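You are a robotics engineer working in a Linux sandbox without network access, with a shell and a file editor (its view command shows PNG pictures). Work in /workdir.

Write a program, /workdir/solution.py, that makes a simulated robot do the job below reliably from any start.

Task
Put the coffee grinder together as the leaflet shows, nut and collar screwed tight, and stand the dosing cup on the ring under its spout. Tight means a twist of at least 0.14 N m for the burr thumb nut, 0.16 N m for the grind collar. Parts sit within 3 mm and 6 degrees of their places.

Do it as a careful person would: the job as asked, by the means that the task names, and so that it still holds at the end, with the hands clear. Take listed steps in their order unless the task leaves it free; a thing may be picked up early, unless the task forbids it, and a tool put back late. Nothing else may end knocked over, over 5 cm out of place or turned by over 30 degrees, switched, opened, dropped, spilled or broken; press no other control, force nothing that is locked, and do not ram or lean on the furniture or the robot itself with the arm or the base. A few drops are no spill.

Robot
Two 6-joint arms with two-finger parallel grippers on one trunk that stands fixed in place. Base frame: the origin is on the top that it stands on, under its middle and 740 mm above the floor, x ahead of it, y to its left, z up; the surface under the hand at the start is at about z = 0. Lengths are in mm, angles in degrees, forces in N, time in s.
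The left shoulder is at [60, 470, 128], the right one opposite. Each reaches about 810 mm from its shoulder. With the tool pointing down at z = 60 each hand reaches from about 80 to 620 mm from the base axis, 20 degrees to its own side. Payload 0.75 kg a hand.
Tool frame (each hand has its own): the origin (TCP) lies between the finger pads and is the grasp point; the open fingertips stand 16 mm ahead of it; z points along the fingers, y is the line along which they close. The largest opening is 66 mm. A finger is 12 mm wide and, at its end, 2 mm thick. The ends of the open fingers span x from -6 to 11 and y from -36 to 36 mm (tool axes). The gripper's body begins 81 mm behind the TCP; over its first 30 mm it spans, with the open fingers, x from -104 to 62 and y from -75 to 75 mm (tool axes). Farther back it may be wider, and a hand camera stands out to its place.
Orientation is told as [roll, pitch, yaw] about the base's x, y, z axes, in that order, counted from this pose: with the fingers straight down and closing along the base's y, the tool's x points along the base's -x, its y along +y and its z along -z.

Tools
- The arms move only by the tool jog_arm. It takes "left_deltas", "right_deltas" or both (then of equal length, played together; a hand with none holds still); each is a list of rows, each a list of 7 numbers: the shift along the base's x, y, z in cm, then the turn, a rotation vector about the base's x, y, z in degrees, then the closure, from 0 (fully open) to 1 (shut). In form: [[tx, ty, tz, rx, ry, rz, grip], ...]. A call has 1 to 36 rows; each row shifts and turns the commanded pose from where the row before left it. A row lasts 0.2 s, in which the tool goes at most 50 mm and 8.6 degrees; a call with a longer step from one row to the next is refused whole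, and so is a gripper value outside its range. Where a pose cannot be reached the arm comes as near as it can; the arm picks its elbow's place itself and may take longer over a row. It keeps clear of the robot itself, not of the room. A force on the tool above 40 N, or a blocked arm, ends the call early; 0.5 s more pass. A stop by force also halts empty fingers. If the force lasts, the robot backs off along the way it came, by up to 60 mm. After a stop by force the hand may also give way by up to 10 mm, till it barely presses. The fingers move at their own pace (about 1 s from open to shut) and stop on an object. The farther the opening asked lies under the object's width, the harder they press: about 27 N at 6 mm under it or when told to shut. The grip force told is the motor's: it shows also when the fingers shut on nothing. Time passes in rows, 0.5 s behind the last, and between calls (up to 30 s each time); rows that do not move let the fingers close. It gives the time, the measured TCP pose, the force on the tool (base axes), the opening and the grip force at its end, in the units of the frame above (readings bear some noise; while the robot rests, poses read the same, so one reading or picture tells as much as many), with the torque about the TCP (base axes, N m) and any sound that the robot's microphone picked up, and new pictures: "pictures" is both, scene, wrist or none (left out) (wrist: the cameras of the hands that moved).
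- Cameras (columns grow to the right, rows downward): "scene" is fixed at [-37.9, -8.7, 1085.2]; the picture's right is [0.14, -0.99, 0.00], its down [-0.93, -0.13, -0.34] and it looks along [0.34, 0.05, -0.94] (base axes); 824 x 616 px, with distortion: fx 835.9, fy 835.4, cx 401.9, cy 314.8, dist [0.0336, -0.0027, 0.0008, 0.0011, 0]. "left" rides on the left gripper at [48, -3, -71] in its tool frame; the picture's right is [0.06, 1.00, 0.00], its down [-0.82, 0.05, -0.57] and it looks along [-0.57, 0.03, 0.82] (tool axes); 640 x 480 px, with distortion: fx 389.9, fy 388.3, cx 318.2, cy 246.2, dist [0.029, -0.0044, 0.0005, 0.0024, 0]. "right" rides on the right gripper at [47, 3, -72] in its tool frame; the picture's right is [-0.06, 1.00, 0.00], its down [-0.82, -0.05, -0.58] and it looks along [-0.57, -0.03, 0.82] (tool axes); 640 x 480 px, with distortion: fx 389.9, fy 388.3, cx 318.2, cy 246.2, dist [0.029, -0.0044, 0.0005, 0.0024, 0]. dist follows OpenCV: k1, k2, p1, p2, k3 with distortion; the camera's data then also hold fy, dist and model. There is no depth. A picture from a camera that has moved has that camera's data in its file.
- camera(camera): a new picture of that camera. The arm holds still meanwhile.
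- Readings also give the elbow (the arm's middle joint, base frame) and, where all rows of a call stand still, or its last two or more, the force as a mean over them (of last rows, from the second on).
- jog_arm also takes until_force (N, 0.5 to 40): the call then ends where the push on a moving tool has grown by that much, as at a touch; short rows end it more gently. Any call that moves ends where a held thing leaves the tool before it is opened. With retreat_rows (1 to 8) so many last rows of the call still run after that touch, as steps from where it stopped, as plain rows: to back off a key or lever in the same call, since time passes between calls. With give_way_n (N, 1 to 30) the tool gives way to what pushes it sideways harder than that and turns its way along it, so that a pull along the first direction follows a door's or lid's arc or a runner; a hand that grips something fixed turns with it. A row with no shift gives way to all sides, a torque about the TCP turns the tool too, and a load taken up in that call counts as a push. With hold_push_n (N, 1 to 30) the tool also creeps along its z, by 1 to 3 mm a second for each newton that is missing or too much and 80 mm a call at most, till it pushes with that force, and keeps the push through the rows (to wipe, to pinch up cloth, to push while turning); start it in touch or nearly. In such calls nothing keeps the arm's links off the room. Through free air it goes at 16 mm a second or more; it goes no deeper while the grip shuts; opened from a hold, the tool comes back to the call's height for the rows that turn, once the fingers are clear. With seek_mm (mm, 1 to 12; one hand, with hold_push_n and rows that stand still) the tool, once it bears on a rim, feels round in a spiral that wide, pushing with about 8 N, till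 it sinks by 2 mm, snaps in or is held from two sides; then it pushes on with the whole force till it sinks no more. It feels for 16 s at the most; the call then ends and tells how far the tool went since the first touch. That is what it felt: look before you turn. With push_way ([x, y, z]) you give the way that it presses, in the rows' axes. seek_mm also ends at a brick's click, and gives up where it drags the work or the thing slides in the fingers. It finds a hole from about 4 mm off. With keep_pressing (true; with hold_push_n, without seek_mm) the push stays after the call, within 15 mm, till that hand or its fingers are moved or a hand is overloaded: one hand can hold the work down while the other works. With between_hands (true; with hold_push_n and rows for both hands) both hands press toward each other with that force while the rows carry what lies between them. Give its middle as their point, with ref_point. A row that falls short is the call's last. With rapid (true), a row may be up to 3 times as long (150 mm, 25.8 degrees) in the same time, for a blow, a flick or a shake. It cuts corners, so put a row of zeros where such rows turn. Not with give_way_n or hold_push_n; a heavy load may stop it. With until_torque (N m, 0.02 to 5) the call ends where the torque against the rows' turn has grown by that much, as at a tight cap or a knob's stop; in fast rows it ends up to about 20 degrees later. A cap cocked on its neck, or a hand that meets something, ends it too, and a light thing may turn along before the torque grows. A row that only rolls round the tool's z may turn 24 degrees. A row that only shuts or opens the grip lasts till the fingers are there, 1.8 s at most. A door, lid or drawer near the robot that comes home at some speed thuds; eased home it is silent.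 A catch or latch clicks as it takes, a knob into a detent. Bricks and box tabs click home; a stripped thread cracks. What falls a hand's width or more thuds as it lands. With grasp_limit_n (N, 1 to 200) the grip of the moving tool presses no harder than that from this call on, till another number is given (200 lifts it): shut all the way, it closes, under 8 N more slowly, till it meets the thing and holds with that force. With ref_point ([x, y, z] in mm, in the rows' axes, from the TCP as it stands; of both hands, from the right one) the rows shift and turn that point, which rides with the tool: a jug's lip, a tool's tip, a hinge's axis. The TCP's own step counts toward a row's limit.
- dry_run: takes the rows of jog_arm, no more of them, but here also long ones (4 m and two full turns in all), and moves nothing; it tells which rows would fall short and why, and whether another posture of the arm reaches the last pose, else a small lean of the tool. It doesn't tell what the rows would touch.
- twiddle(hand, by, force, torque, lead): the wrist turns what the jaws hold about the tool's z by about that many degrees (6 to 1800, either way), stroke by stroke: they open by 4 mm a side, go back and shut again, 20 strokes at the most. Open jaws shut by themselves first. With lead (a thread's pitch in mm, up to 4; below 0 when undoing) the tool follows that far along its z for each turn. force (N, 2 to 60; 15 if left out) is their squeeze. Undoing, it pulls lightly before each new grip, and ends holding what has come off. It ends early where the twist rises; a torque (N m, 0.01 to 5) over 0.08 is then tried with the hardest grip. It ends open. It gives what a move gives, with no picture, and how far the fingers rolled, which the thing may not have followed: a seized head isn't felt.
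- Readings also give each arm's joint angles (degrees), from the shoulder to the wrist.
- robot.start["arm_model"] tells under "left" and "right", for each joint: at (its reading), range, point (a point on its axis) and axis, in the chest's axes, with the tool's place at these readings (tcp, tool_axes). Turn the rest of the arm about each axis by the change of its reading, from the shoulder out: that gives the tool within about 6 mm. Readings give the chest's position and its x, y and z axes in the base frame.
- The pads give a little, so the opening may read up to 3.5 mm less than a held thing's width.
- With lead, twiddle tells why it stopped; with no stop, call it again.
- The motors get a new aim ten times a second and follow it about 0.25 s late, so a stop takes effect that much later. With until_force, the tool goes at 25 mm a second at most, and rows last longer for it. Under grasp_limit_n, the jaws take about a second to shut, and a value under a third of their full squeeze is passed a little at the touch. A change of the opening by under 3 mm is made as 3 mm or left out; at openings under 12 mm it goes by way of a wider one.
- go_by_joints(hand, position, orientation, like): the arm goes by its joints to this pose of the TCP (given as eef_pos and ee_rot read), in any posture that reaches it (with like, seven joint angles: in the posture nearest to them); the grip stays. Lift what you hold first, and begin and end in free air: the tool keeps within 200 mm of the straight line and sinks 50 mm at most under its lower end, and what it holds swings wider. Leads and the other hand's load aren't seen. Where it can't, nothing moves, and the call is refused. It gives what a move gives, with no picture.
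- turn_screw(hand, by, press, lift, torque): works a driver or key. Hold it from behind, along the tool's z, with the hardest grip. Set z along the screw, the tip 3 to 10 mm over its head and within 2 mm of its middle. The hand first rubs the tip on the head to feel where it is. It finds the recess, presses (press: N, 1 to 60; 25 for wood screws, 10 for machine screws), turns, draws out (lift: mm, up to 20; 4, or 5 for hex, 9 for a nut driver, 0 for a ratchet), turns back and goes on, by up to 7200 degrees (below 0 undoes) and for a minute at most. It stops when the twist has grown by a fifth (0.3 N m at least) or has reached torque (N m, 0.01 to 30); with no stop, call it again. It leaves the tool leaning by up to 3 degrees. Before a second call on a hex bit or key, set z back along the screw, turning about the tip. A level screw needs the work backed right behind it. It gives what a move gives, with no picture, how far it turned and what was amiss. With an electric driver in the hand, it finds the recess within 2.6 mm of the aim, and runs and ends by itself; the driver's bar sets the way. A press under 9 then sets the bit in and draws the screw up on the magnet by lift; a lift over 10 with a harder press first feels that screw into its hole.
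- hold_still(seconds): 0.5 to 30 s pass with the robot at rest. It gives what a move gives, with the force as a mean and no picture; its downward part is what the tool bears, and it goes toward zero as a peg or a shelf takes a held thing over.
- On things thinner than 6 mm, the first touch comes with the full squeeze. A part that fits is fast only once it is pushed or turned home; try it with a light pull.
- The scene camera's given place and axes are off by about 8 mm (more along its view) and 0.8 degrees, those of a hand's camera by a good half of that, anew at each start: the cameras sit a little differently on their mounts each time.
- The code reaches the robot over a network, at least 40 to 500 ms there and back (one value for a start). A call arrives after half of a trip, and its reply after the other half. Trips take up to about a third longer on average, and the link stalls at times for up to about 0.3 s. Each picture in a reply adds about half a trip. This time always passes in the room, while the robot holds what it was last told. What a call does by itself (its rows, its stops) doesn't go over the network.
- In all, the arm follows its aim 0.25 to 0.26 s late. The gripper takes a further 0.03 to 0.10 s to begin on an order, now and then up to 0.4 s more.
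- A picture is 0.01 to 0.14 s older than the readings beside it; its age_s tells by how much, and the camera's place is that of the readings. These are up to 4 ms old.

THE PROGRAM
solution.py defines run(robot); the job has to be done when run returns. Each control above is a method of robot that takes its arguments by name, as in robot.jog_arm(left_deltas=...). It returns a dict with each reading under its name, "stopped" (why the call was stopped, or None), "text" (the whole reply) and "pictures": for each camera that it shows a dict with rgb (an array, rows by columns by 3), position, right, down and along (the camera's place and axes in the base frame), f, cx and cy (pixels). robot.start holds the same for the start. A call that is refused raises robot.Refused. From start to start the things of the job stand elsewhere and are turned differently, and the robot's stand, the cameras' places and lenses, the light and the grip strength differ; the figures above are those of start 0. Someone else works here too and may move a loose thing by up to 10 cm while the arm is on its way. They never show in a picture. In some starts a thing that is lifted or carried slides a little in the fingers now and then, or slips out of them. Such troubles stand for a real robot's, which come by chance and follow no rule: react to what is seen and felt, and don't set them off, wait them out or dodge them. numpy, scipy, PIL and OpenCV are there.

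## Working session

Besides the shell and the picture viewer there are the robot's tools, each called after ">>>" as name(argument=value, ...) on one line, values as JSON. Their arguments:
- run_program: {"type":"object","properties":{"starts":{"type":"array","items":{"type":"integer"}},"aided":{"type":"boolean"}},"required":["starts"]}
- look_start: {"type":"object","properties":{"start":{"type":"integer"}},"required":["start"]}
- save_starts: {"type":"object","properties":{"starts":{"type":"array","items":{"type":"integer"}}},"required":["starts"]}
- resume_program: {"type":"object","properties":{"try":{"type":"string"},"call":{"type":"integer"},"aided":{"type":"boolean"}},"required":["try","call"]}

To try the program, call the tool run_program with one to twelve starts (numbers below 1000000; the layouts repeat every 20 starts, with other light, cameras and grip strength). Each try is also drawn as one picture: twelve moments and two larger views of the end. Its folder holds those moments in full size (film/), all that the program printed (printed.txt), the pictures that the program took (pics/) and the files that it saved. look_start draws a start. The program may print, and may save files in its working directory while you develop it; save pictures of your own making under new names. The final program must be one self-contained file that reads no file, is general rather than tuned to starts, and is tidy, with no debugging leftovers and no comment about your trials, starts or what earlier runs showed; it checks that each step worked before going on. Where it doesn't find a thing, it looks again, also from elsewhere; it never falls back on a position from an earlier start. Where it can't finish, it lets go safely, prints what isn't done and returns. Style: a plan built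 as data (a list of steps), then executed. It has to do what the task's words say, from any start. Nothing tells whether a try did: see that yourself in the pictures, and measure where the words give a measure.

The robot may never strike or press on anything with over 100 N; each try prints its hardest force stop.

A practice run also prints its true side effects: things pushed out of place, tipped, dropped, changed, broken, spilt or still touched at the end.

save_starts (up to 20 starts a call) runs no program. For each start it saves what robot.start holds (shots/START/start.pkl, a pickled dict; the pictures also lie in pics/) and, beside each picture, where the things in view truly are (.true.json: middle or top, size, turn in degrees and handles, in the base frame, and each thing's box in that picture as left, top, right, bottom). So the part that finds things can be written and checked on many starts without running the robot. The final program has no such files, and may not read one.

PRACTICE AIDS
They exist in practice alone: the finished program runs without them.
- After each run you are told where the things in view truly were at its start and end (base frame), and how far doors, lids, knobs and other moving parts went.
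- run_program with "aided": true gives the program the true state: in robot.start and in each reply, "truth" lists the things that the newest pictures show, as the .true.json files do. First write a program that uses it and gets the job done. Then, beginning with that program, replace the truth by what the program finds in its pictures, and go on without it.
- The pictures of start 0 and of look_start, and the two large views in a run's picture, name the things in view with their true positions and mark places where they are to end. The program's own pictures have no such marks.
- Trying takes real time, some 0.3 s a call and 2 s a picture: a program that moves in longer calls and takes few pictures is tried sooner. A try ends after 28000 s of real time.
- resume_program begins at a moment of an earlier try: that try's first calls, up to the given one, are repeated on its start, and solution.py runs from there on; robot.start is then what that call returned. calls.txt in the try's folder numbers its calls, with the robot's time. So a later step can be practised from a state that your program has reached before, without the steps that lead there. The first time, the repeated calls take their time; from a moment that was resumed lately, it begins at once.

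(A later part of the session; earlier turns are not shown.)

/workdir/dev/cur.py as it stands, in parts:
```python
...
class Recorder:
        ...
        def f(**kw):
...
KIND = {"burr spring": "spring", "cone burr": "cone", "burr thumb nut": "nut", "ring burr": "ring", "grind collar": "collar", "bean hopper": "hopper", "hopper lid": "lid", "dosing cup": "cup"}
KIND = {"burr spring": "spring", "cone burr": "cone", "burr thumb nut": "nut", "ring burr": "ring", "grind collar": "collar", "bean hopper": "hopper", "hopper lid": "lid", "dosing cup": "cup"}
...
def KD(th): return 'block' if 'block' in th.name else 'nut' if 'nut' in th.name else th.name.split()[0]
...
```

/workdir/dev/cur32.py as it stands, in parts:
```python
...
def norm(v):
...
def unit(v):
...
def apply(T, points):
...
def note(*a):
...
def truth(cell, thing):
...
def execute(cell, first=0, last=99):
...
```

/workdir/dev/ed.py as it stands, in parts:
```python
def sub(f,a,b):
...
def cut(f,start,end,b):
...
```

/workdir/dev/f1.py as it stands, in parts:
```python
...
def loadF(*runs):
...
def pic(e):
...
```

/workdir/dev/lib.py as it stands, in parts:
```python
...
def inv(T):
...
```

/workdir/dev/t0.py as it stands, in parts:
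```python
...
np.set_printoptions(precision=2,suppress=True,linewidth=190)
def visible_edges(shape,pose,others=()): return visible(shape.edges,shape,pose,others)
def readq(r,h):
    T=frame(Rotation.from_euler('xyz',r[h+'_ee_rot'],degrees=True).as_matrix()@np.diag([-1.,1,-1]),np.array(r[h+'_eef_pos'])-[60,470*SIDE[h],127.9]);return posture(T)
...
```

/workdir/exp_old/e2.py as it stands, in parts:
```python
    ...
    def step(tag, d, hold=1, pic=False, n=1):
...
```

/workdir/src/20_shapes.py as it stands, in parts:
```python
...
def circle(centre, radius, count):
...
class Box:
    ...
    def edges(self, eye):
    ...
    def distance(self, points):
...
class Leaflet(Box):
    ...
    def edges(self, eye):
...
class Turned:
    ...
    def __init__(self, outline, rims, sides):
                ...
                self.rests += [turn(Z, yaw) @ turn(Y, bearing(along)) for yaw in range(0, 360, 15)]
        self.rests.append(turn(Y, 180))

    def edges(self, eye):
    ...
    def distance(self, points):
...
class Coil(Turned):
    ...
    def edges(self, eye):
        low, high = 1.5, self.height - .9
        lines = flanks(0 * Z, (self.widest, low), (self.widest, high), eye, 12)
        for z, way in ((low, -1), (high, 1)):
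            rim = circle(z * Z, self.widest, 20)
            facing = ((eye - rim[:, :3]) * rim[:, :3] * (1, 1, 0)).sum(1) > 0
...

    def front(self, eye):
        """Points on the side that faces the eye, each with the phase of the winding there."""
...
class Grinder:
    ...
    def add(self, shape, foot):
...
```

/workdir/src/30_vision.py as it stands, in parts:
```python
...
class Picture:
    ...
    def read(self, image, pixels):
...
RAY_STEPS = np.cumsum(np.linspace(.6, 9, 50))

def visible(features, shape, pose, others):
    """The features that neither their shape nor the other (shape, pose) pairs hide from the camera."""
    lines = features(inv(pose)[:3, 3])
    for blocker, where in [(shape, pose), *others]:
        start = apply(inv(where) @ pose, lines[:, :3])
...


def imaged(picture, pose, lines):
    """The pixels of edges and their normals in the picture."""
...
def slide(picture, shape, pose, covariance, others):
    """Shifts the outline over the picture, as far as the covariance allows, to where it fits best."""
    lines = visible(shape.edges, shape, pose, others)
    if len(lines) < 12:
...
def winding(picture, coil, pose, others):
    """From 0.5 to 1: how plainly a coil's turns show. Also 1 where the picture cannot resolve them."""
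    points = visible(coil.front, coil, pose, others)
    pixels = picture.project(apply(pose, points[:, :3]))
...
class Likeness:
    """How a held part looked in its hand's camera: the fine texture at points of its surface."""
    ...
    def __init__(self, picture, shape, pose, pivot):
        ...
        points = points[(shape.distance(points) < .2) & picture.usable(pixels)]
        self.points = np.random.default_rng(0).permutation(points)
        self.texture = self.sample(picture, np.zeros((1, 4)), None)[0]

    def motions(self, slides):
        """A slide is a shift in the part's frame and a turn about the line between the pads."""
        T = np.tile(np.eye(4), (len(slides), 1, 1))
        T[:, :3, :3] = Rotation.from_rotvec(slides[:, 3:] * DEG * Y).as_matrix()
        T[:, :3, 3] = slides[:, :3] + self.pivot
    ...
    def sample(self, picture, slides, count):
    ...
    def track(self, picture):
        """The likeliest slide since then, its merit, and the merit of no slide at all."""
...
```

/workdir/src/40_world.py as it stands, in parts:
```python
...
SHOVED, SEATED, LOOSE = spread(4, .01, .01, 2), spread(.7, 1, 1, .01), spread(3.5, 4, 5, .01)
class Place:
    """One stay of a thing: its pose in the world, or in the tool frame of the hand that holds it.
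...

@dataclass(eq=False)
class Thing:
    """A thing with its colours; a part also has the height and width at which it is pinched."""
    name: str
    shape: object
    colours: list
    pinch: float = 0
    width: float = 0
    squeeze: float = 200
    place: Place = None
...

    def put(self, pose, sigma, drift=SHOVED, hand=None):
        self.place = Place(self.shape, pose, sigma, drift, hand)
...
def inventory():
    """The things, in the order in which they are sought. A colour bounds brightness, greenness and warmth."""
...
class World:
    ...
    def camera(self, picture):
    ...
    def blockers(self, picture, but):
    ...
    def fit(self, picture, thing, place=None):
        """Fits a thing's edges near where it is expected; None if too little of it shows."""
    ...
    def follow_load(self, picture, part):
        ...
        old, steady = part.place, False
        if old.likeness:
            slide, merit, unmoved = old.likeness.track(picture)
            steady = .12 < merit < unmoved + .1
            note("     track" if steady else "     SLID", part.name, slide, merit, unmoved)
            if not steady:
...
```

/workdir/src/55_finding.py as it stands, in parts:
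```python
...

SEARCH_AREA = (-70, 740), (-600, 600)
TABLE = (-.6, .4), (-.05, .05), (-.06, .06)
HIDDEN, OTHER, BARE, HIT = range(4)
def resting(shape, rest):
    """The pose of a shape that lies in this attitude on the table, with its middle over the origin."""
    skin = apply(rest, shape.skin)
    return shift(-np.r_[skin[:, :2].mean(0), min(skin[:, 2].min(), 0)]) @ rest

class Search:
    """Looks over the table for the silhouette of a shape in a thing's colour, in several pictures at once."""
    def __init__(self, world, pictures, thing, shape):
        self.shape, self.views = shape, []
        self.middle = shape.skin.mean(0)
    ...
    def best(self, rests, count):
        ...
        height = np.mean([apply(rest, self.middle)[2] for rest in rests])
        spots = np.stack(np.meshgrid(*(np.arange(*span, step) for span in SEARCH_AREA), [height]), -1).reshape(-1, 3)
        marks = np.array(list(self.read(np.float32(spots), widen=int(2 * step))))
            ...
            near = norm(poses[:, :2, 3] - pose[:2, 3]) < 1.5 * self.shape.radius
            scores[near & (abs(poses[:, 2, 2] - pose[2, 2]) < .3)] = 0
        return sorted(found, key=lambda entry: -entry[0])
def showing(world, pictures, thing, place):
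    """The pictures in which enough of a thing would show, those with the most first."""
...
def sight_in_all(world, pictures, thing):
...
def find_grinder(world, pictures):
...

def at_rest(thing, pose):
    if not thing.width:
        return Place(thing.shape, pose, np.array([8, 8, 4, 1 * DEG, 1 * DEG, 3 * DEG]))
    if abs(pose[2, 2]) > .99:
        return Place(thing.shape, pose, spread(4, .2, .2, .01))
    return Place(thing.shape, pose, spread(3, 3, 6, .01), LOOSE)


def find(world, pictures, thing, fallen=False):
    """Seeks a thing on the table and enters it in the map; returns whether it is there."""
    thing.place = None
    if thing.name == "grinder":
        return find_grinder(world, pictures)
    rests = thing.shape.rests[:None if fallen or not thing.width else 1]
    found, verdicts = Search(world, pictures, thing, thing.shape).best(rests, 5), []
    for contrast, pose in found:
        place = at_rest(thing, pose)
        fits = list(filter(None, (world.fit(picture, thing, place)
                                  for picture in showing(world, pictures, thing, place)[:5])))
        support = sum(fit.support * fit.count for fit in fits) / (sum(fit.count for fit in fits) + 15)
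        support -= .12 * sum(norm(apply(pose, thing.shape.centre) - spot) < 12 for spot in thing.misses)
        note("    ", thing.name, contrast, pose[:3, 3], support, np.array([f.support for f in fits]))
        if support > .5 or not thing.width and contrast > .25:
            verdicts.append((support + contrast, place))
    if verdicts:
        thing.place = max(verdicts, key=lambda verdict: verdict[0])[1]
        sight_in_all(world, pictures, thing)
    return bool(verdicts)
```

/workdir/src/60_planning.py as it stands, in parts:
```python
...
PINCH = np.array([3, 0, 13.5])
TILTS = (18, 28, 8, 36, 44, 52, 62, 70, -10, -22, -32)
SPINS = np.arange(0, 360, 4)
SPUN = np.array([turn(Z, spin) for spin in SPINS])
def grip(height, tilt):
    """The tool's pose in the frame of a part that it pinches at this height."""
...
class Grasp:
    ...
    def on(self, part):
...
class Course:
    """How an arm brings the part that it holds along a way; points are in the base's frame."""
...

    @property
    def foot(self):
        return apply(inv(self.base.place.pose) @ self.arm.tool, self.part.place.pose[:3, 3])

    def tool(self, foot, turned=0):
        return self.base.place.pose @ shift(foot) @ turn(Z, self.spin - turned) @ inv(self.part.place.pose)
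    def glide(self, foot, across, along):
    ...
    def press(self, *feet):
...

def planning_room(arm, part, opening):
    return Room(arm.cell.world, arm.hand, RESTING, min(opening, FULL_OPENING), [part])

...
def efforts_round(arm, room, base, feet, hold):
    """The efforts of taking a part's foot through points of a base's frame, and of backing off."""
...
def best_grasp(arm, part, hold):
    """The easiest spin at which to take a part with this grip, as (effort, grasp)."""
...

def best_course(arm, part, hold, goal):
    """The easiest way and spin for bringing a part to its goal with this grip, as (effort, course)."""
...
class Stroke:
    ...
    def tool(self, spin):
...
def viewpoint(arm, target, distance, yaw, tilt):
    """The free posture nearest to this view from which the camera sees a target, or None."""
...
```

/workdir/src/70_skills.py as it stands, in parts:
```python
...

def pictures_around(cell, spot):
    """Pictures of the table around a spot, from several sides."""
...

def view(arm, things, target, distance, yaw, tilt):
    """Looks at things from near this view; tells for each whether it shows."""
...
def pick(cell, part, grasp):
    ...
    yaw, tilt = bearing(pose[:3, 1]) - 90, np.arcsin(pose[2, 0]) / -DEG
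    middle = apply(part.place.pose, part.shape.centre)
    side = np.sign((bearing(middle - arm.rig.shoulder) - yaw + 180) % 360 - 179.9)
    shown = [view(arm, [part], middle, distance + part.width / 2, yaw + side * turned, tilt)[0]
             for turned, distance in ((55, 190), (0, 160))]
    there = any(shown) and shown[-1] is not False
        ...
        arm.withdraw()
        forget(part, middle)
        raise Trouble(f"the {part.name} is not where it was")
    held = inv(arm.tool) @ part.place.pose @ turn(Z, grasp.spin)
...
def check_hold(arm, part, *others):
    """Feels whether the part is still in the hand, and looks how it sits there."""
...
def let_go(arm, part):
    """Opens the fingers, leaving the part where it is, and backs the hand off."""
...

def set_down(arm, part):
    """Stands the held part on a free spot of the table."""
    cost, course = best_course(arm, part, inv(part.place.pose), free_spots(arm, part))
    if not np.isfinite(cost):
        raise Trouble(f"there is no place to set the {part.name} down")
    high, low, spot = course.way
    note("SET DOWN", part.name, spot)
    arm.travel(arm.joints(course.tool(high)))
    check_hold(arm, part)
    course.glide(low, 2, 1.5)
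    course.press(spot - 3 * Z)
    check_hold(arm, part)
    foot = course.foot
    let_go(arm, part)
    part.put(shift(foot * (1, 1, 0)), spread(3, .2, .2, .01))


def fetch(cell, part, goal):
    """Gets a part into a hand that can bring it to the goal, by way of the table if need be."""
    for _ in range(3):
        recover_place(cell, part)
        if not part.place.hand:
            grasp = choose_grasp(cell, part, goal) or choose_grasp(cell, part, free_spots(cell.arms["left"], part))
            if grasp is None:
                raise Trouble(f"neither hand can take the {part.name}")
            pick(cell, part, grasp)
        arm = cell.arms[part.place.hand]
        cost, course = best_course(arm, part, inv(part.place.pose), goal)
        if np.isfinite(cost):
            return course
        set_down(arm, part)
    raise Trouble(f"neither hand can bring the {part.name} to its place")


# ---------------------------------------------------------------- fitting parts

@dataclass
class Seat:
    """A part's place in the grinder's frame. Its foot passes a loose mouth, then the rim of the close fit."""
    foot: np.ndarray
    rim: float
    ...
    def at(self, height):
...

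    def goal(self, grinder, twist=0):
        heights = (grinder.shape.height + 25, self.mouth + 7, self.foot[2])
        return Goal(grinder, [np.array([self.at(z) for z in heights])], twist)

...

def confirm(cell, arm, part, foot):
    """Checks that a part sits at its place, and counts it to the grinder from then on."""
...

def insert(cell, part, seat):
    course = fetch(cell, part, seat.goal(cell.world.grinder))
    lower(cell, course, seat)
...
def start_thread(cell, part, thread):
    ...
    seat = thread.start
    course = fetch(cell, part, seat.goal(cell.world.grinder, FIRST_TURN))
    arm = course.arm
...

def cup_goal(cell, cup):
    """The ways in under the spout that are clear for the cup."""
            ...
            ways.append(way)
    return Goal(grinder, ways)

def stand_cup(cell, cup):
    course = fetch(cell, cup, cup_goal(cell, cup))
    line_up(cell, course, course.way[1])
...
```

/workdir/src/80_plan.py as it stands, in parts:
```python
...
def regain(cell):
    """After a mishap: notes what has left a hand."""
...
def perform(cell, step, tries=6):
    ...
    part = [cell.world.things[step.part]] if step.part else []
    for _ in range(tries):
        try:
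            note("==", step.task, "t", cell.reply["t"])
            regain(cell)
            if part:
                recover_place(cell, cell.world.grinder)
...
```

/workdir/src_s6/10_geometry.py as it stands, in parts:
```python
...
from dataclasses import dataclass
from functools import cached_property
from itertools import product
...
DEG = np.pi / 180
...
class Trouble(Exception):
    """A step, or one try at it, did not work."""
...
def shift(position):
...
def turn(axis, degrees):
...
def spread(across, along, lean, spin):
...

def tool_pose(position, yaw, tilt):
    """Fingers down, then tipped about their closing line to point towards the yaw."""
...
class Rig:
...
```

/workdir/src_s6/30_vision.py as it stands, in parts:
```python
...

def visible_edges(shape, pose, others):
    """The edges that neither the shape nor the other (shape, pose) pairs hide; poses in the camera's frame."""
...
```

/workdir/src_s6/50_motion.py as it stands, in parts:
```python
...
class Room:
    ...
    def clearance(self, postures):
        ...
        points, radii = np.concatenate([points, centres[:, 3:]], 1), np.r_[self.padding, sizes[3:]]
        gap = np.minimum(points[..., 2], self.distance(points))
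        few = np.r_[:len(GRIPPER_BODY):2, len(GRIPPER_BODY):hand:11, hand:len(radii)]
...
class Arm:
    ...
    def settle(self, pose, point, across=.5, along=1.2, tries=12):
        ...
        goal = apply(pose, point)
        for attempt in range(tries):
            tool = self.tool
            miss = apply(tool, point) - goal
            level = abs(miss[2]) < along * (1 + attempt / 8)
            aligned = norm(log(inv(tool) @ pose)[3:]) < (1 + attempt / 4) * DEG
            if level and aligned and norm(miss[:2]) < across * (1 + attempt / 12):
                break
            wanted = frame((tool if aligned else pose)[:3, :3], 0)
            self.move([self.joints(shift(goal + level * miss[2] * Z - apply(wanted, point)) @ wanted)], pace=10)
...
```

```bash
cd /workdir/dev; python3 - <<'E'
from ed import *
sub('30_vision.py',"    for blocker, where in [(shape, pose), *others]:","    for blocker, where in others if isinstance(shape, Coil) else [(shape, pose), *others]:")
# likeness ignores what other things hide
sub('30_vision.py','''        self.points = np.random.default_rng(0).permutation(points)
        self.texture = self.sample(picture, np.zeros((1, 4)), None)[0]
''','''        self.points = np.random.default_rng(0).permutation(points)
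        self.texture = self.sample(picture, np.zeros((1, 4)), None)[0]

    def drop_hidden(self, others):
        rows = unhidden(np.c_[self.points, self.texture], self.pose, others)
        self.points, self.texture = rows[:, :3], rows[:, 3]
''')
cut('30_vision.py','def visible(','def imaged','''def unhidden(rows, pose, blockers):
    """The rows whose points, given in the frame of a pose, no (shape, pose) pair hides from the camera."""
    for blocker, where in blockers:
        start = apply(inv(where) @ pose, rows[:, :3])
        towards = inv(where)[:3, 3] - start
        way, length = unit(towards), norm(towards)
        closest = ((blocker.centre - start) * way).sum(1).clip(0, length)
        near = np.flatnonzero(norm(start + closest[:, None] * way - blocker.centre) < blocker.radius)
        if len(near):
            steps = np.maximum(closest[near] - blocker.radius, 0)[:, None] + RAY_STEPS
            steps = np.minimum(steps, length[near, None])[:, :int(12 + 3.2 * blocker.radius ** .5)]
            gaps = blocker.distance(start[near, None] + steps[..., None] * way[near, None])
            hit = (gaps < np.minimum(.06 * steps * (where is not pose), 2.5) - .25).any(1)
            rows = np.delete(rows, near[hit], axis=0)
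    return rows[apply(pose, rows[:, :3])[:, 2] > 20]


def visible_edges(shape, pose, others):
    itself = [] if isinstance(shape, Coil) else [(shape, pose)]
    return unhidden(shape.edges(inv(pose)[:3, 3]), pose, itself + list(others))


''')
s=open('/workdir/src/30_vision.py').read().replace('visible(shape.edges, shape, pose, others)','visible_edges(shape, pose, others)').replace('visible(coil.front, coil, pose, others)','unhidden(coil.front(inv(pose)[:3, 3]), pose, others)');open('/workdir/src/30_vision.py','w').write(s)
sub('40_world.py','''            slide, merit, unmoved = old.likeness.track(picture)
''','''            old.likeness.drop_hidden(self.blockers(picture, part))
            slide, merit, unmoved = old.likeness.track(picture)
''')
sub('40_world.py','''        if old.likeness:
            old.likeness.drop_hidden(self.blockers(picture, part))
''','''        if old.likeness:
            old.likeness.drop_hidden(self.blockers(picture, part))
        if old.likeness and len(old.likeness.points) > 50:
''')
sub('20_shapes.py',"(self.widest, high), eye, 12)","(self.widest, high), eye, 16)")
sub('20_shapes.py',"rim = circle(z * Z, self.widest, 20)","rim = circle(z * Z, self.widest, 24)")
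s=open('t0.py').read().replace('def visible_edges(shape,pose,others=()): return visible(shape.edges,shape,pose,others)\n','');open('t0.py','w').write(s)
E
cd ..; python3 build.py; cd dev; OMP_NUM_THREADS=1 python3 f12.py 031_start{1,2,3,4} 032_start{53,57,54,55}
cat > f15.py <<'E'
from f1 import *
TH={t.name:t for t in inventory()}
for run in sys.argv[1:]:
    F=loadF(run);ref=None;out=[]
    for e in F:
        if 'spring' not in e['name']:continue
        if e['held']!=e['hand'] :
            if not e['held'] and ref and e['name']==ref[0]['name']:ref=None
            continue
        p=pic(e);th=TH[e['name']]
        if ref:
            L=ref[1];n=len(L.points);z0=L.track(p)[1:];L.drop_hidden([(TH[n].shape,b) for _,n,b in e['others']]);b,m,z=L.track(p)
            if len(L.points)<n*.95:print(run[4:],e['n'],n,len(L.points),'before %.2f %.2f'%z0,'now %.2f %.2f'%(m,z),b)
        ref=e,Likeness(p,th.shape,e['after'],th.pinch*Z)
E
OMP_NUM_THREADS=1 python3 f15.py 032_start{53,57,55,50}
```

```text
table 98 [0.05 0.51 0.67 0.72 0.76 0.79 0.83]
empty 66 [0.1  0.15 0.23 0.31 0.52 0.61 0.71]
filled 96 [0.25 0.62 0.69 0.73 0.76 0.81 0.84]
held 20 [0.55 0.67 0.73 0.79 0.84 0.87 0.87]
start53 98 2767 1766 before 0.46 0.42 now 0.65 0.63 [ 0.1  0.  -0.1 -0.8]
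start53 99 2790 1789 before 1.00 1.00 now 0.99 0.99 [0. 0. 0. 0.]
start53 127 2816 2208 before 0.80 0.80 now 0.89 0.89 [0. 0. 0. 0.]
start53 132 2803 949 before 0.52 0.52 now 0.83 0.83 [0. 0. 0. 0.]
start53 134 2803 749 before 0.60 0.60 now 0.97 0.97 [0. 0. 0. 0.]Traceback (most recent call last):
  File "/workdir/dev/f15.py", line 12, in <module>
    L=ref[1];n=len(L.points);z0=L.track(p)[1:];L.drop_hidden([(TH[n].shape,b) for _,n,b in e['others']]);b,m,z=L.track(p)
                                                                                                               ~~~~~~~^^^
  File "/workdir/dev/lib.py", line 651, in track
    for slide in [np.zeros(4), *self.SLIDES[np.argsort(-self.merits(picture, self.SLIDES, 400))[:4]]]:
                                                        ~~~~~~~~~~~^^^^^^^^^^^^^^^^^^^^^^^^^^^
  File "/workdir/dev/lib.py", line 645, in merits
    agreement = [unit(self.sample(picture, some, count)) @ then for some in np.array_split(slides, 1 + len(slides) // 400)]
                      ~~~~~~~~~~~^^^^^^^^^^^^^^^^^^^^^^
  File "/workdir/dev/lib.py", line 641, in sample
    return np.tanh(5 * cv2.remap(picture.texture, np.float32(pixels), None, cv2.INTER_LINEAR))
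                       ~~~~~~~~~^^^^^^^^^^^^^^^^^^^^^^^^^^^^^^^^^^^^^^^^^^^^^^^^^^^^^^^^^^^^^
cv2.error: OpenCV(4.12.0) /io/opencv/modules/imgproc/src/imgwarp.cpp:1703: error: (-215:Assertion failed) !_map1.empty() in function 'remap'
```

```bash
cd /workdir/dev; python3 - <<'E'
from ed import *
# planning
cut('60_planning.py','@dataclass\nclass Goal','@dataclass\nclass Grasp','''@dataclass
class Goal:
    """Where a part may go: a way for its foot in the frame of a base, and a turn to follow there."""
    base: Thing
    way: np.ndarray
    twist: int = 0


''')
cut('60_planning.py','def best_course','@dataclass\nclass Stroke','''def best_course(arm, part, hold, goals):
    """The easiest goal and spin for a part that is held with this grip, as (effort, course)."""
    room, options = planning_room(arm, part, part.width + 7), [(np.inf, None)]
    for goal in goals:
        ending = efforts_round(arm, room, goal.base, goal.way[-1:], hold)
        efforts = np.mean([np.roll(ending, k) for k in range(1 + goal.twist // SPINS[1])], axis=0)
        if np.isfinite(efforts).any():
            efforts = (efforts + efforts_round(arm, room, goal.base, goal.way, hold)) / 2
            options.append((efforts.min(), Course(arm, part, goal.base, goal.way, SPINS[efforts.argmin()])))
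    return min(options, key=itemgetter(0))


def choose_grasp(cell, part, goals):
    """The easiest grasp from which the same hand can bring a part to one of the goals, or None."""
    best, chosen = np.inf, None
    for tilt, arm in product(TILTS if upright(part.place.pose) else FALLEN_TILTS, cell.arms.values()):
        hold = grip(part.pinch, tilt)
        taking, grasp = best_grasp(arm, part, hold)
        total = taking + abs(tilt - TILTS[0]) / 10
        if total < best and (total := total + best_course(arm, part, hold, goals)[0]) < best:
            best, chosen = total, grasp
    note("  grasp", part.name, best, chosen and (chosen.arm.hand, round(between(chosen.grip[:3, 2], -Z)), chosen.spin))
    return chosen


def free_spots(world, part):
    """Some clear spots on the table that both arms reach."""
    room = Room(world, "left", RESTING, FULL_OPENING, [part])
    spots = np.array(list(product(range(120, 500, 15), range(-300, 301, 15), [0])), float)
    gaps = np.minimum(room.distance(spots + 20 * Z) - part.shape.widest, 130)
    cost = np.max([norm(spots - rig.shoulder) for rig in world.rigs.values()], axis=0) - 2 * gaps
    cost[gaps < 35], chosen = np.inf, []
    while len(chosen) < 4 and np.isfinite(cost.min()):
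        chosen.append(spots[cost.argmin()])
        cost[norm(spots - chosen[-1]) < 70] = np.inf
    return chosen


def table_goals(world, part):
    """Lists of goals on the table: standing, then leaning and lying with the top towards the robot."""
    spots = free_spots(world, part)
    for lean, yaws in ((0, [0]), (60, [135, 180, 225]), (90, [135, 180, 225])):
        poses = [shift(spot) @ resting(part.shape, turn(Z, yaw) @ turn(Y, lean)) for spot in spots for yaw in yaws]
        yield [Goal(Thing("table", None, []).put(pose, None), np.outer((LIFT, 5, 0), pose[2, :3])) for pose in poses]


''')
sub('60_planning.py',"SPINS = np.arange(0, 360, 4)","FALLEN_TILTS = (18, 28, 36, 44, 52, 62, 75, 90, 118, 128, -28, -44, -52, -62, -90, -128)\nSPINS = np.arange(0, 360, 4)")
sub('60_planning.py',"def planning_room(arm, part, opening):\n    return Room(arm.cell.world, arm.hand, RESTING, min(opening, FULL_OPENING), [part])","def planning_room(arm, part, opening):\n    return Room(arm.cell.world, arm.hand, RESTING, min(opening, FULL_OPENING), [part])")
sub('10_geometry.py','def tool_pose','''def upright(pose):
    return pose[2, 2] > .99


def tool_pose''')
sub('50_motion.py',"        gap = np.minimum(points[..., 2], self.distance(points))","        gap = np.minimum(points[..., 2] + 2, self.distance(points))")
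# finding
sub('55_finding.py',"min(skin[:, 2].min(), 0)])","0 if upright(rest) else skin[:, 2].min()])")
cut('55_finding.py','def at_rest',None,'''def at_rest(thing, pose):
    """A place on a level top, which leaves a thing free only to shift along it and turn on it."""
    if not thing.width:
        return Place(thing.shape, pose, np.array([8, 8, 4, 1 * DEG, 1 * DEG, 3 * DEG]))
    if upright(pose):
        return Place(thing.shape, pose, spread(4, .2, .2, .01))
    up = abs(pose[2, :3])
    sigma = np.r_[.5 + 4 * np.sqrt(1.001 - up ** 2), (1 + 8 * up[:2]) * DEG, 1e-4]
    return Place(thing.shape, pose, sigma, sigma)


def find(world, pictures, thing, fallen=False):
    """Seeks a thing on the table and enters it in the map; returns whether it is there."""
    thing.place = None
    if thing.name == "grinder":
        return find_grinder(world, pictures)
    rests = thing.shape.rests[:None if fallen or not thing.width else 1]
    found, verdicts = Search(world, pictures, thing, thing.shape).best(rests, 8 if fallen else 5), []
    for contrast, pose in found:
        place = at_rest(thing, pose)
        fits = list(filter(None, (world.fit(picture, thing, place)
                                  for picture in showing(world, pictures, thing, place)[:5])))
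        support = sum(fit.support * fit.count for fit in fits) / (sum(fit.count for fit in fits) + 20)
        support -= .12 * sum(norm(apply(pose, thing.shape.centre) - spot) < 12 for spot in thing.misses)
        note("    ", thing.name, contrast, pose[:3, 3], pose[:3, 2], support, np.array([f.support for f in fits]))
        if support > .5 or not thing.width and contrast > .25:
            verdicts.append((support + contrast / 2, place))
    if verdicts:
        thing.place = max(verdicts, key=itemgetter(0))[1]
        sight_in_all(world, pictures, thing)
    return bool(verdicts)
''')
sub('55_finding.py',"        self.shape, self.views = shape, []","        self.shape, self.views, self.wall = shape, [], world.wall")
sub('55_finding.py',"SEARCH_AREA = (-70, 740), (-600, 600)\n","TABLE_DEPTH, TABLE_WIDTH = 850, 1300\n")
sub('55_finding.py',"        spots = np.stack(np.meshgrid(*(np.arange(*span, step) for span in SEARCH_AREA), [height]), -1).reshape(-1, 3)","        area = (max(self.wall - TABLE_DEPTH + 15, -70), self.wall + 20), (-TABLE_WIDTH / 2, TABLE_WIDTH / 2)\n        spots = np.stack(np.meshgrid(*(np.arange(*span, step) for span in area), [height]), -1).reshape(-1, 3)")
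sub('55_finding.py',"scores[near & (abs(poses[:, 2, 2] - pose[2, 2]) < .3)] = 0","scores[near & (poses[:, :3, 2] @ pose[:3, 2] > .7)] = 0")
sub('40_world.py',"    def put(self","    @property\n    def middle(self):\n        return apply(self.place.pose, self.shape.centre)\n\n    def put(self")
sub('20_shapes.py',"        self.rests.append(turn(Y, 180))\n","        self.rests += [turn(Y, 180)] * (not isinstance(self, Coil))\n")
# skills
cut('70_skills.py','def pictures_around','def view(','''def pictures_around(cell, spot, distance):
    """Pictures of the table around a spot, from several sides."""
    pictures = []
    for arm in cell.arms.values():
        heading = bearing(spot - arm.rig.shoulder)
        for turned in (-60, 0, 60) if norm(spot - arm.rig.shoulder) < 400 + distance * 1.2 else ():
            arm.other.rest()
            q = viewpoint(arm, spot * (1, 1, 0), distance, heading + turned, 0)
            if q is not None:
                arm.travel(q)
                pictures.append(cell.picture(arm))
    return pictures


def forget(thing, spot):
    note("  FORGET", thing.name, spot)
    thing.place, thing.last_spot = None, spot


def rule_out(thing):
    """Takes a thing off the map, and distrusts the spot from then on."""
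    thing.misses += (thing.middle,)
    forget(thing, thing.middle)


def recover_place(cell, thing):
    """Seeks a thing that is not on the map: near where it last was, then all over the table."""
    if thing.place:
        return
    searches = [partial(survey, cell, twist) for twist in (20, -25)]
    if thing.last_spot is not None:
        searches.insert(0, partial(pictures_around, cell, thing.last_spot, 330))
    for search in searches:
        pictures = search()
        for _ in range(3):
            if not find(cell.world, pictures, thing, fallen=True):
                break
            spot = thing.middle
            if find(cell.world, pictures_around(cell, spot, 190 + thing.shape.radius), thing, fallen=True):
                note("  FOUND", thing.name, thing.middle, thing.place.pose[:3, 2], truth(cell, thing))
                return
            thing.misses += (spot,)
    raise Trouble(f"the {thing.name} is nowhere to be seen")


''')
sub('10_geometry.py','from functools import cached_property','from functools import cached_property, partial')
sub('70_skills.py','''    middle = apply(part.place.pose, part.shape.centre)
    side = np.sign((bearing(middle - arm.rig.shoulder) - yaw + 180) % 360 - 179.9)
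    shown = [view(arm, [part], middle, distance + part.width / 2, yaw + side * turned, tilt)[0]
''','''    side = np.sign((bearing(part.middle - arm.rig.shoulder) - yaw + 180) % 360 - 179.9)
    shown = [view(arm, [part], part.middle, distance + part.width / 2, yaw + side * turned, max(tilt, 0))[0]
''')
sub('70_skills.py','        forget(part, middle)\n','        rule_out(part)\n')
cut('70_skills.py','def set_down','# ---------------------------------------------------------------- fitting parts','''def set_down(arm, part):
    """Puts the held part on a free spot of the table, as nearly upright as the grip allows."""
    options = (best_course(arm, part, inv(part.place.pose), goals) for goals in table_goals(arm.cell.world, part))
    course = next((course for effort, course in options if np.isfinite(effort)), None)
    if course is None:
        raise Trouble(f"there is no place to set the {part.name} down")
    high, low, spot = course.way
    note("SET DOWN", part.name, course.base.place.pose[:3, 3], course.base.place.pose[:3, 2])
    arm.travel(arm.joints(course.tool(high)))
    check_hold(arm, part)
    course.glide(low, 2, 1.5)
    course.press(spot - 3 * unit(low))
    check_hold(arm, part)
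    let_go(arm, part)
    if upright(course.base.place.pose):
        part.put(shift(part.place.pose[:3, 3] * (1, 1, 0)), spread(3, .2, .2, .01))
    else:
        arm.withdraw()
        forget(part, part.middle)


def fetch(cell, part, goals):
    """Gets a part into a hand that can bring it to one of the goals, by way of the table if need be."""
    for _ in range(4):
        recover_place(cell, part)
        if not part.place.hand:
            grasps = (choose_grasp(cell, part, some) for some in (goals, *table_goals(cell.world, part)))
            grasp = next(filter(None, grasps), None)
            if grasp is None:
                rule_out(part)
                raise Trouble(f"neither hand can take the {part.name}")
            pick(cell, part, grasp)
        arm = cell.arms[part.place.hand]
        effort, course = best_course(arm, part, inv(part.place.pose), goals)
        if np.isfinite(effort):
            return course
        set_down(arm, part)
    raise Trouble(f"neither hand can bring the {part.name} to its place")


''')
sub('70_skills.py','''    def goal(self, grinder, twist=0):
        heights = (grinder.shape.height + 25, self.mouth + 7, self.foot[2])
        return Goal(grinder, [np.array([self.at(z) for z in heights])], twist)''','''    def goals(self, grinder, twist=0):
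        heights = (grinder.shape.height + 25, self.mouth + 7, self.foot[2])
        return [Goal(grinder, np.array([self.at(z) for z in heights]), twist)]''')
sub('70_skills.py','seat.goal(cell.world.grinder))','seat.goals(cell.world.grinder))')
sub('70_skills.py','seat.goal(cell.world.grinder, FIRST','seat.goals(cell.world.grinder, FIRST')
sub('70_skills.py','def cup_goal(','def cup_goals(')
sub('70_skills.py','cup_goal(cell, cup))','cup_goals(cell, cup))')
sub('70_skills.py','    return Goal(grinder, ways)','    return [Goal(grinder, way) for way in ways]')
cut('70_skills.py','def confirm','def insert','''def glances(arm, things, target):
    """Looks at things from where the hand is, then from other sides; yields what each picture shows."""
    yield arm.cell.look(arm, *things)
    for each, turned in product((arm, arm.other), (45, -45)):
        each.other.rest() if each is not arm else None
        each.set_opening(FULL_OPENING)
        yield view(each, things, target, 170, bearing(target - each.rig.shoulder) + turned, 25)


def confirm(cell, arm, part, foot):
    """Checks that a part sits at its place, and counts it to the grinder from then on."""
    grinder = cell.world.grinder
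    part.put(grinder.place.pose @ shift(foot), SEATED, None if isinstance(part.shape, Coil) else LOOSE)
    arm.set_opening(FULL_OPENING)
    seen = False
    for _, shown in glances(arm, [grinder, part], part.middle):
        placed, seen = inv(grinder.place.pose) @ part.place.pose, seen or shown
        note("  confirm", part.name, shown, placed[:3, 3] - foot, between(placed[:3, 2], Z), truth(cell, part))
        if shown and norm(placed[:3, 3] - foot) < 2.8 and between(placed[:3, 2], Z) < 6:
            grinder.shape.add(part.shape, foot)
            part.place = None
            return
    if not seen:
        forget(part, part.middle)
    raise Trouble(f"the {part.name} does not sit right")


''')
sub('70_skills.py',"        each.other.rest() if each is not arm else None\n","        each.other.rest()\n")
sub('80_plan.py','''    for _ in range(tries):
        try:
            note("==", step.task, "t", cell.reply["t"])
            regain(cell)
''','''    for attempt in range(tries):
        try:
            note("==", step.task, "t", cell.reply["t"])
            regain(cell)
            for arm in cell.arms.values():
                if arm.load and attempt % 3 == 2:
                    set_down(arm, arm.load)
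''')
sub('80_plan.py','tries=6','tries=8')
E
cat > ../exp/drop.py <<'E'
# test harness: lets each part go once on its way to the grinder
DROPPED=set();DICE=np.random.default_rng(int(time.time()))
_line_up=line_up
def line_up(cell,course,foot):
    arm,part=course.arm,course.part
    if part.name not in DROPPED:
        DROPPED.add(part.name);arm.other.rest();arm.withdraw();arm.anchor()
        path=arm.room().route(arm.q,arm.joints(course.tool(course.way[0])));rows,after=arm.rows(path,45)
        k=int(DICE.uniform(.1,1)*len(rows));rows=rows[:k+2]
        for r in rows[k:]:r[6]=max(0,1-(part.width+5)/66)
        for i in range(0,len(rows),36):cell.call('jog_arm',left_deltas=rows[i:i+36]) if arm.hand=='left' else cell.call('jog_arm',right_deltas=rows[i:i+36])
        arm.aim=after[len(rows)-1];arm.closure=rows[-1][6];arm.play([arm.aim]*8);arm.set_opening(0)
        cell.call('camera',camera='scene');T=[(t['centre'],t['tilt']) for t in cell.reply.get('truth') or [] if KIND.get(t['name'])==KD(part)]
        note('DROP',part.name,k,len(after),apply(arm.tool,PINCH),T)
        raise Trouble('dropped')
    _line_up(cell,course,foot)
def go(rec):
    execute(Cell(rec))
E
cd ..; ./mk.sh drop; sed -i 's/TROUBLE\\|FORGET/TROUBLE\\|DROP\\|FOUND\\|FORGET/' ev.sh
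```

```text
(no output)
```

>>> run_program(starts=[46,47,48,49], aided=true)

```text
start 46: the program ran to its end; ended at 1192 s after 560 calls; force stops 0; side effects: none; picture: runs/033_start46/film.png
truly, at the start (base frame, mm): coffee grinder middle [326.0, -40.0, 85.0], turned -120.0 degrees; burr spring middle [453.0, 124.0, 13.0], turned 81.0 degrees; burr spring middle [411.0, 427.0, 13.0], turned 166.0 degrees; burr spring middle [497.0, 199.0, 13.0], turned -37.0 degrees; cone burr middle [171.0, 366.0, 17.0], turned 7.0 degrees; ring burr middle [272.0, 285.0, 15.0], turned -17.0 degrees; bean hopper middle [210.0, -383.0, 34.0], turned 22.0 degrees; hopper lid middle [220.0, -270.0, 14.0], turned 27.0 degrees; dosing cup middle [547.0, -11.0, 29.0], turned 143.0 degrees; burr thumb nut middle [244.0, 159.0, 8.0], turned -89.0 degrees; grind collar middle [527.0, -135.0, 26.0], turned 174.0 degrees; spring block middle [420.0, 225.0, 8.0], turned -90.0 degrees; grinder leaflet middle [644.0, 327.0, 133.0], turned -86.0 degrees
truly, at the end (base frame, mm): coffee grinder middle [326.0, -40.0, 85.0], turned -120.0 degrees; burr spring middle [411.0, 427.0, 13.0], turned 166.0 degrees; burr spring middle [398.0, -49.0, 132.0], turned -36.0 degrees; cone burr middle [171.0, 366.0, 17.0], turned 7.0 degrees; ring burr middle [272.0, 285.0, 15.0], turned -17.0 degrees; bean hopper middle [210.0, -383.0, 34.0], turned 22.0 degrees; hopper lid middle [220.0, -270.0, 14.0], turned 27.0 degrees; dosing cup middle [547.0, -11.0, 29.0], turned 143.0 degrees; burr thumb nut middle [244.0, 159.0, 8.0], turned -89.0 degrees; grind collar middle [527.0, -135.0, 26.0], turned 174.0 degrees; spring block middle [420.0, 225.0, 8.0], turned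 -90.0 degrees
Not done put the first spring into its pocket the spring 1 is nowhere to be seen

start 47: the program ran to its end; ended at 1362 s after 670 calls; force stops 1, the hardest at 48 N; side effects: none; picture: runs/033_start47/film.png
truly, at the start (base frame, mm): coffee grinder middle [236.0, 122.0, 85.0], turned -83.0 degrees; burr spring middle [351.0, 1.0, 13.0], turned 18.0 degrees; burr spring middle [263.0, 412.0, 13.0], turned -123.0 degrees; burr spring middle [74.0, 186.0, 13.0], turned 146.0 degrees; cone burr middle [403.0, 187.0, 17.0], turned -166.0 degrees; ring burr middle [255.0, 509.0, 15.0], turned 93.0 degrees; bean hopper middle [296.0, -283.0, 34.0], turned -1.0 degrees; hopper lid middle [390.0, -142.0, 14.0], turned 74.0 degrees; dosing cup middle [459.0, 21.0, 29.0], turned 126.0 degrees; burr thumb nut middle [232.0, 294.0, 8.0], turned 71.0 degrees; grind collar middle [274.0, -130.0, 26.0], turned -81.0 degrees; spring block middle [320.0, 325.0, 8.0], turned -90.0 degrees; grinder leaflet middle [555.0, 370.0, 133.0], turned -91.0 degrees
truly, at the end (base frame, mm): coffee grinder middle [236.0, 122.0, 85.0], turned -83.0 degrees; burr spring middle [351.0, 1.0, 13.0], turned 18.0 degrees; burr spring middle [263.0, 412.0, 13.0], turned -123.0 degrees; burr spring middle [156.0, -80.0, 5.0], turned -46.0 degrees; cone burr middle [403.0, 187.0, 17.0], turned -166.0 degrees; ring burr middle [255.0, 509.0, 15.0], turned 93.0 degrees; bean hopper middle [296.0, -283.0, 34.0], turned -1.0 degrees; hopper lid middle [390.0, -142.0, 14.0], turned 74.0 degrees; dosing cup middle [459.0, 21.0, 29.0], turned 126.0 degrees; burr thumb nut middle [232.0, 294.0, 8.0], turned 71.0 degrees; grind collar middle [274.0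, -130.0, 26.0], turned -81.0 degrees; spring block middle [320.0, 325.0, 8.0], turned -90.0 degrees; grinder leaflet middle [555.0, 370.0, 133.0], turned -91.0 degrees
Not done put the first spring into its pocket the spring 1 is nowhere to be seen

start 48: the program ran to its end; ended at 1680 s after 681 calls; force stops 0; side effects: none; picture: runs/033_start48/film.png
truly, at the start (base frame, mm): coffee grinder middle [281.0, 126.0, 85.0], turned -99.0 degrees; burr spring middle [131.0, 157.0, 13.0], turned -73.0 degrees; burr spring middle [420.0, 255.0, 13.0], turned 22.0 degrees; burr spring middle [245.0, 251.0, 13.0], turned 69.0 degrees; cone burr middle [455.0, 39.0, 17.0], turned 112.0 degrees; ring burr middle [219.0, 335.0, 15.0], turned 49.0 degrees; bean hopper middle [473.0, -166.0, 34.0], turned -17.0 degrees; hopper lid middle [192.0, -186.0, 14.0], turned -132.0 degrees; dosing cup middle [336.0, -13.0, 29.0], turned 95.0 degrees; burr thumb nut middle [310.0, -83.0, 8.0], turned 39.0 degrees; grind collar middle [335.0, -178.0, 26.0], turned 108.0 degrees; spring block middle [370.0, 325.0, 8.0], turned -90.0 degrees; grinder leaflet middle [592.0, 385.0, 133.0], turned -88.0 degrees
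truly, at the end (base frame, mm): coffee grinder middle [281.0, 126.0, 85.0], turned -99.0 degrees; burr spring middle [291.0, -10.0, 5.0], turned -9.0 degrees; burr spring middle [420.0, 255.0, 13.0], turned 22.0 degrees; burr spring middle [245.0, 251.0, 13.0], turned 69.0 degrees; cone burr middle [455.0, 39.0, 17.0], turned 112.0 degrees; ring burr middle [219.0, 335.0, 15.0], turned 49.0 degrees; bean hopper middle [473.0, -166.0, 34.0], turned -17.0 degrees; hopper lid middle [192.0, -186.0, 14.0], turned -132.0 degrees; dosing cup middle [336.0, -13.0, 29.0], turned 95.0 degrees; burr thumb nut middle [310.0, -83.0, 8.0], turned 39.0 degrees; grind collar middle [335.0, -178.0, 26.0], turned 108.0 degrees; spring block middle [370.0, 325.0, 8.0], turned -90.0 degrees; grinder leaflet middle [592.0, 385.0, 133.0], turned -88.0 degrees
Not done put the first spring into its pocket the spring 1 is nowhere to be seen

start 49: the program ran to its end; ended at 815 s after 411 calls; force stops 3, the hardest at 49 N; side effects: none; picture: runs/033_start49/film.png
truly, at the start (base frame, mm): coffee grinder middle [235.0, -11.0, 85.0], turned 95.0 degrees; burr spring middle [112.0, 265.0, 13.0], turned 3.0 degrees; burr spring middle [265.0, 232.0, 13.0], turned 158.0 degrees; burr spring middle [189.0, 134.0, 13.0], turned 52.0 degrees; cone burr middle [331.0, 399.0, 17.0], turned 170.0 degrees; ring burr middle [238.0, 317.0, 15.0], turned 59.0 degrees; bean hopper middle [233.0, -412.0, 34.0], turned 39.0 degrees; hopper lid middle [171.0, -186.0, 14.0], turned 61.0 degrees; dosing cup middle [-2.0, -136.0, 29.0], turned -59.0 degrees; burr thumb nut middle [243.0, 142.0, 8.0], turned 48.0 degrees; grind collar middle [318.0, -165.0, 26.0],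 turned -167.0 degrees; spring block middle [320.0, 225.0, 8.0], turned -90.0 degrees; grinder leaflet middle [517.0, 329.0, 133.0], turned -94.0 degrees
truly, at the end (base frame, mm): coffee grinder middle [235.0, -11.0, 85.0], turned 95.0 degrees; burr spring middle [114.0, 107.0, 5.0], turned 135.0 degrees; burr spring middle [265.0, 232.0, 13.0], turned 158.0 degrees; burr spring middle [189.0, 134.0, 13.0], turned 52.0 degrees; cone burr middle [331.0, 399.0, 17.0], turned 170.0 degrees; ring burr middle [238.0, 317.0, 15.0], turned 59.0 degrees; bean hopper middle [233.0, -412.0, 34.0], turned 39.0 degrees; hopper lid middle [171.0, -186.0, 14.0], turned 61.0 degrees; dosing cup middle [-2.0, -136.0, 29.0], turned -59.0 degrees; burr thumb nut middle [243.0, 142.0, 8.0], turned 48.0 degrees; grind collar middle [318.0, -165.0, 26.0], turned -167.0 degrees; spring block middle [320.0, 225.0, 8.0], turned -90.0 degrees; grinder leaflet middle [517.0, 329.0, 133.0], turned -94.0 degrees
Not done put the first spring into its pocket the spring 1 is nowhere to be seen
```

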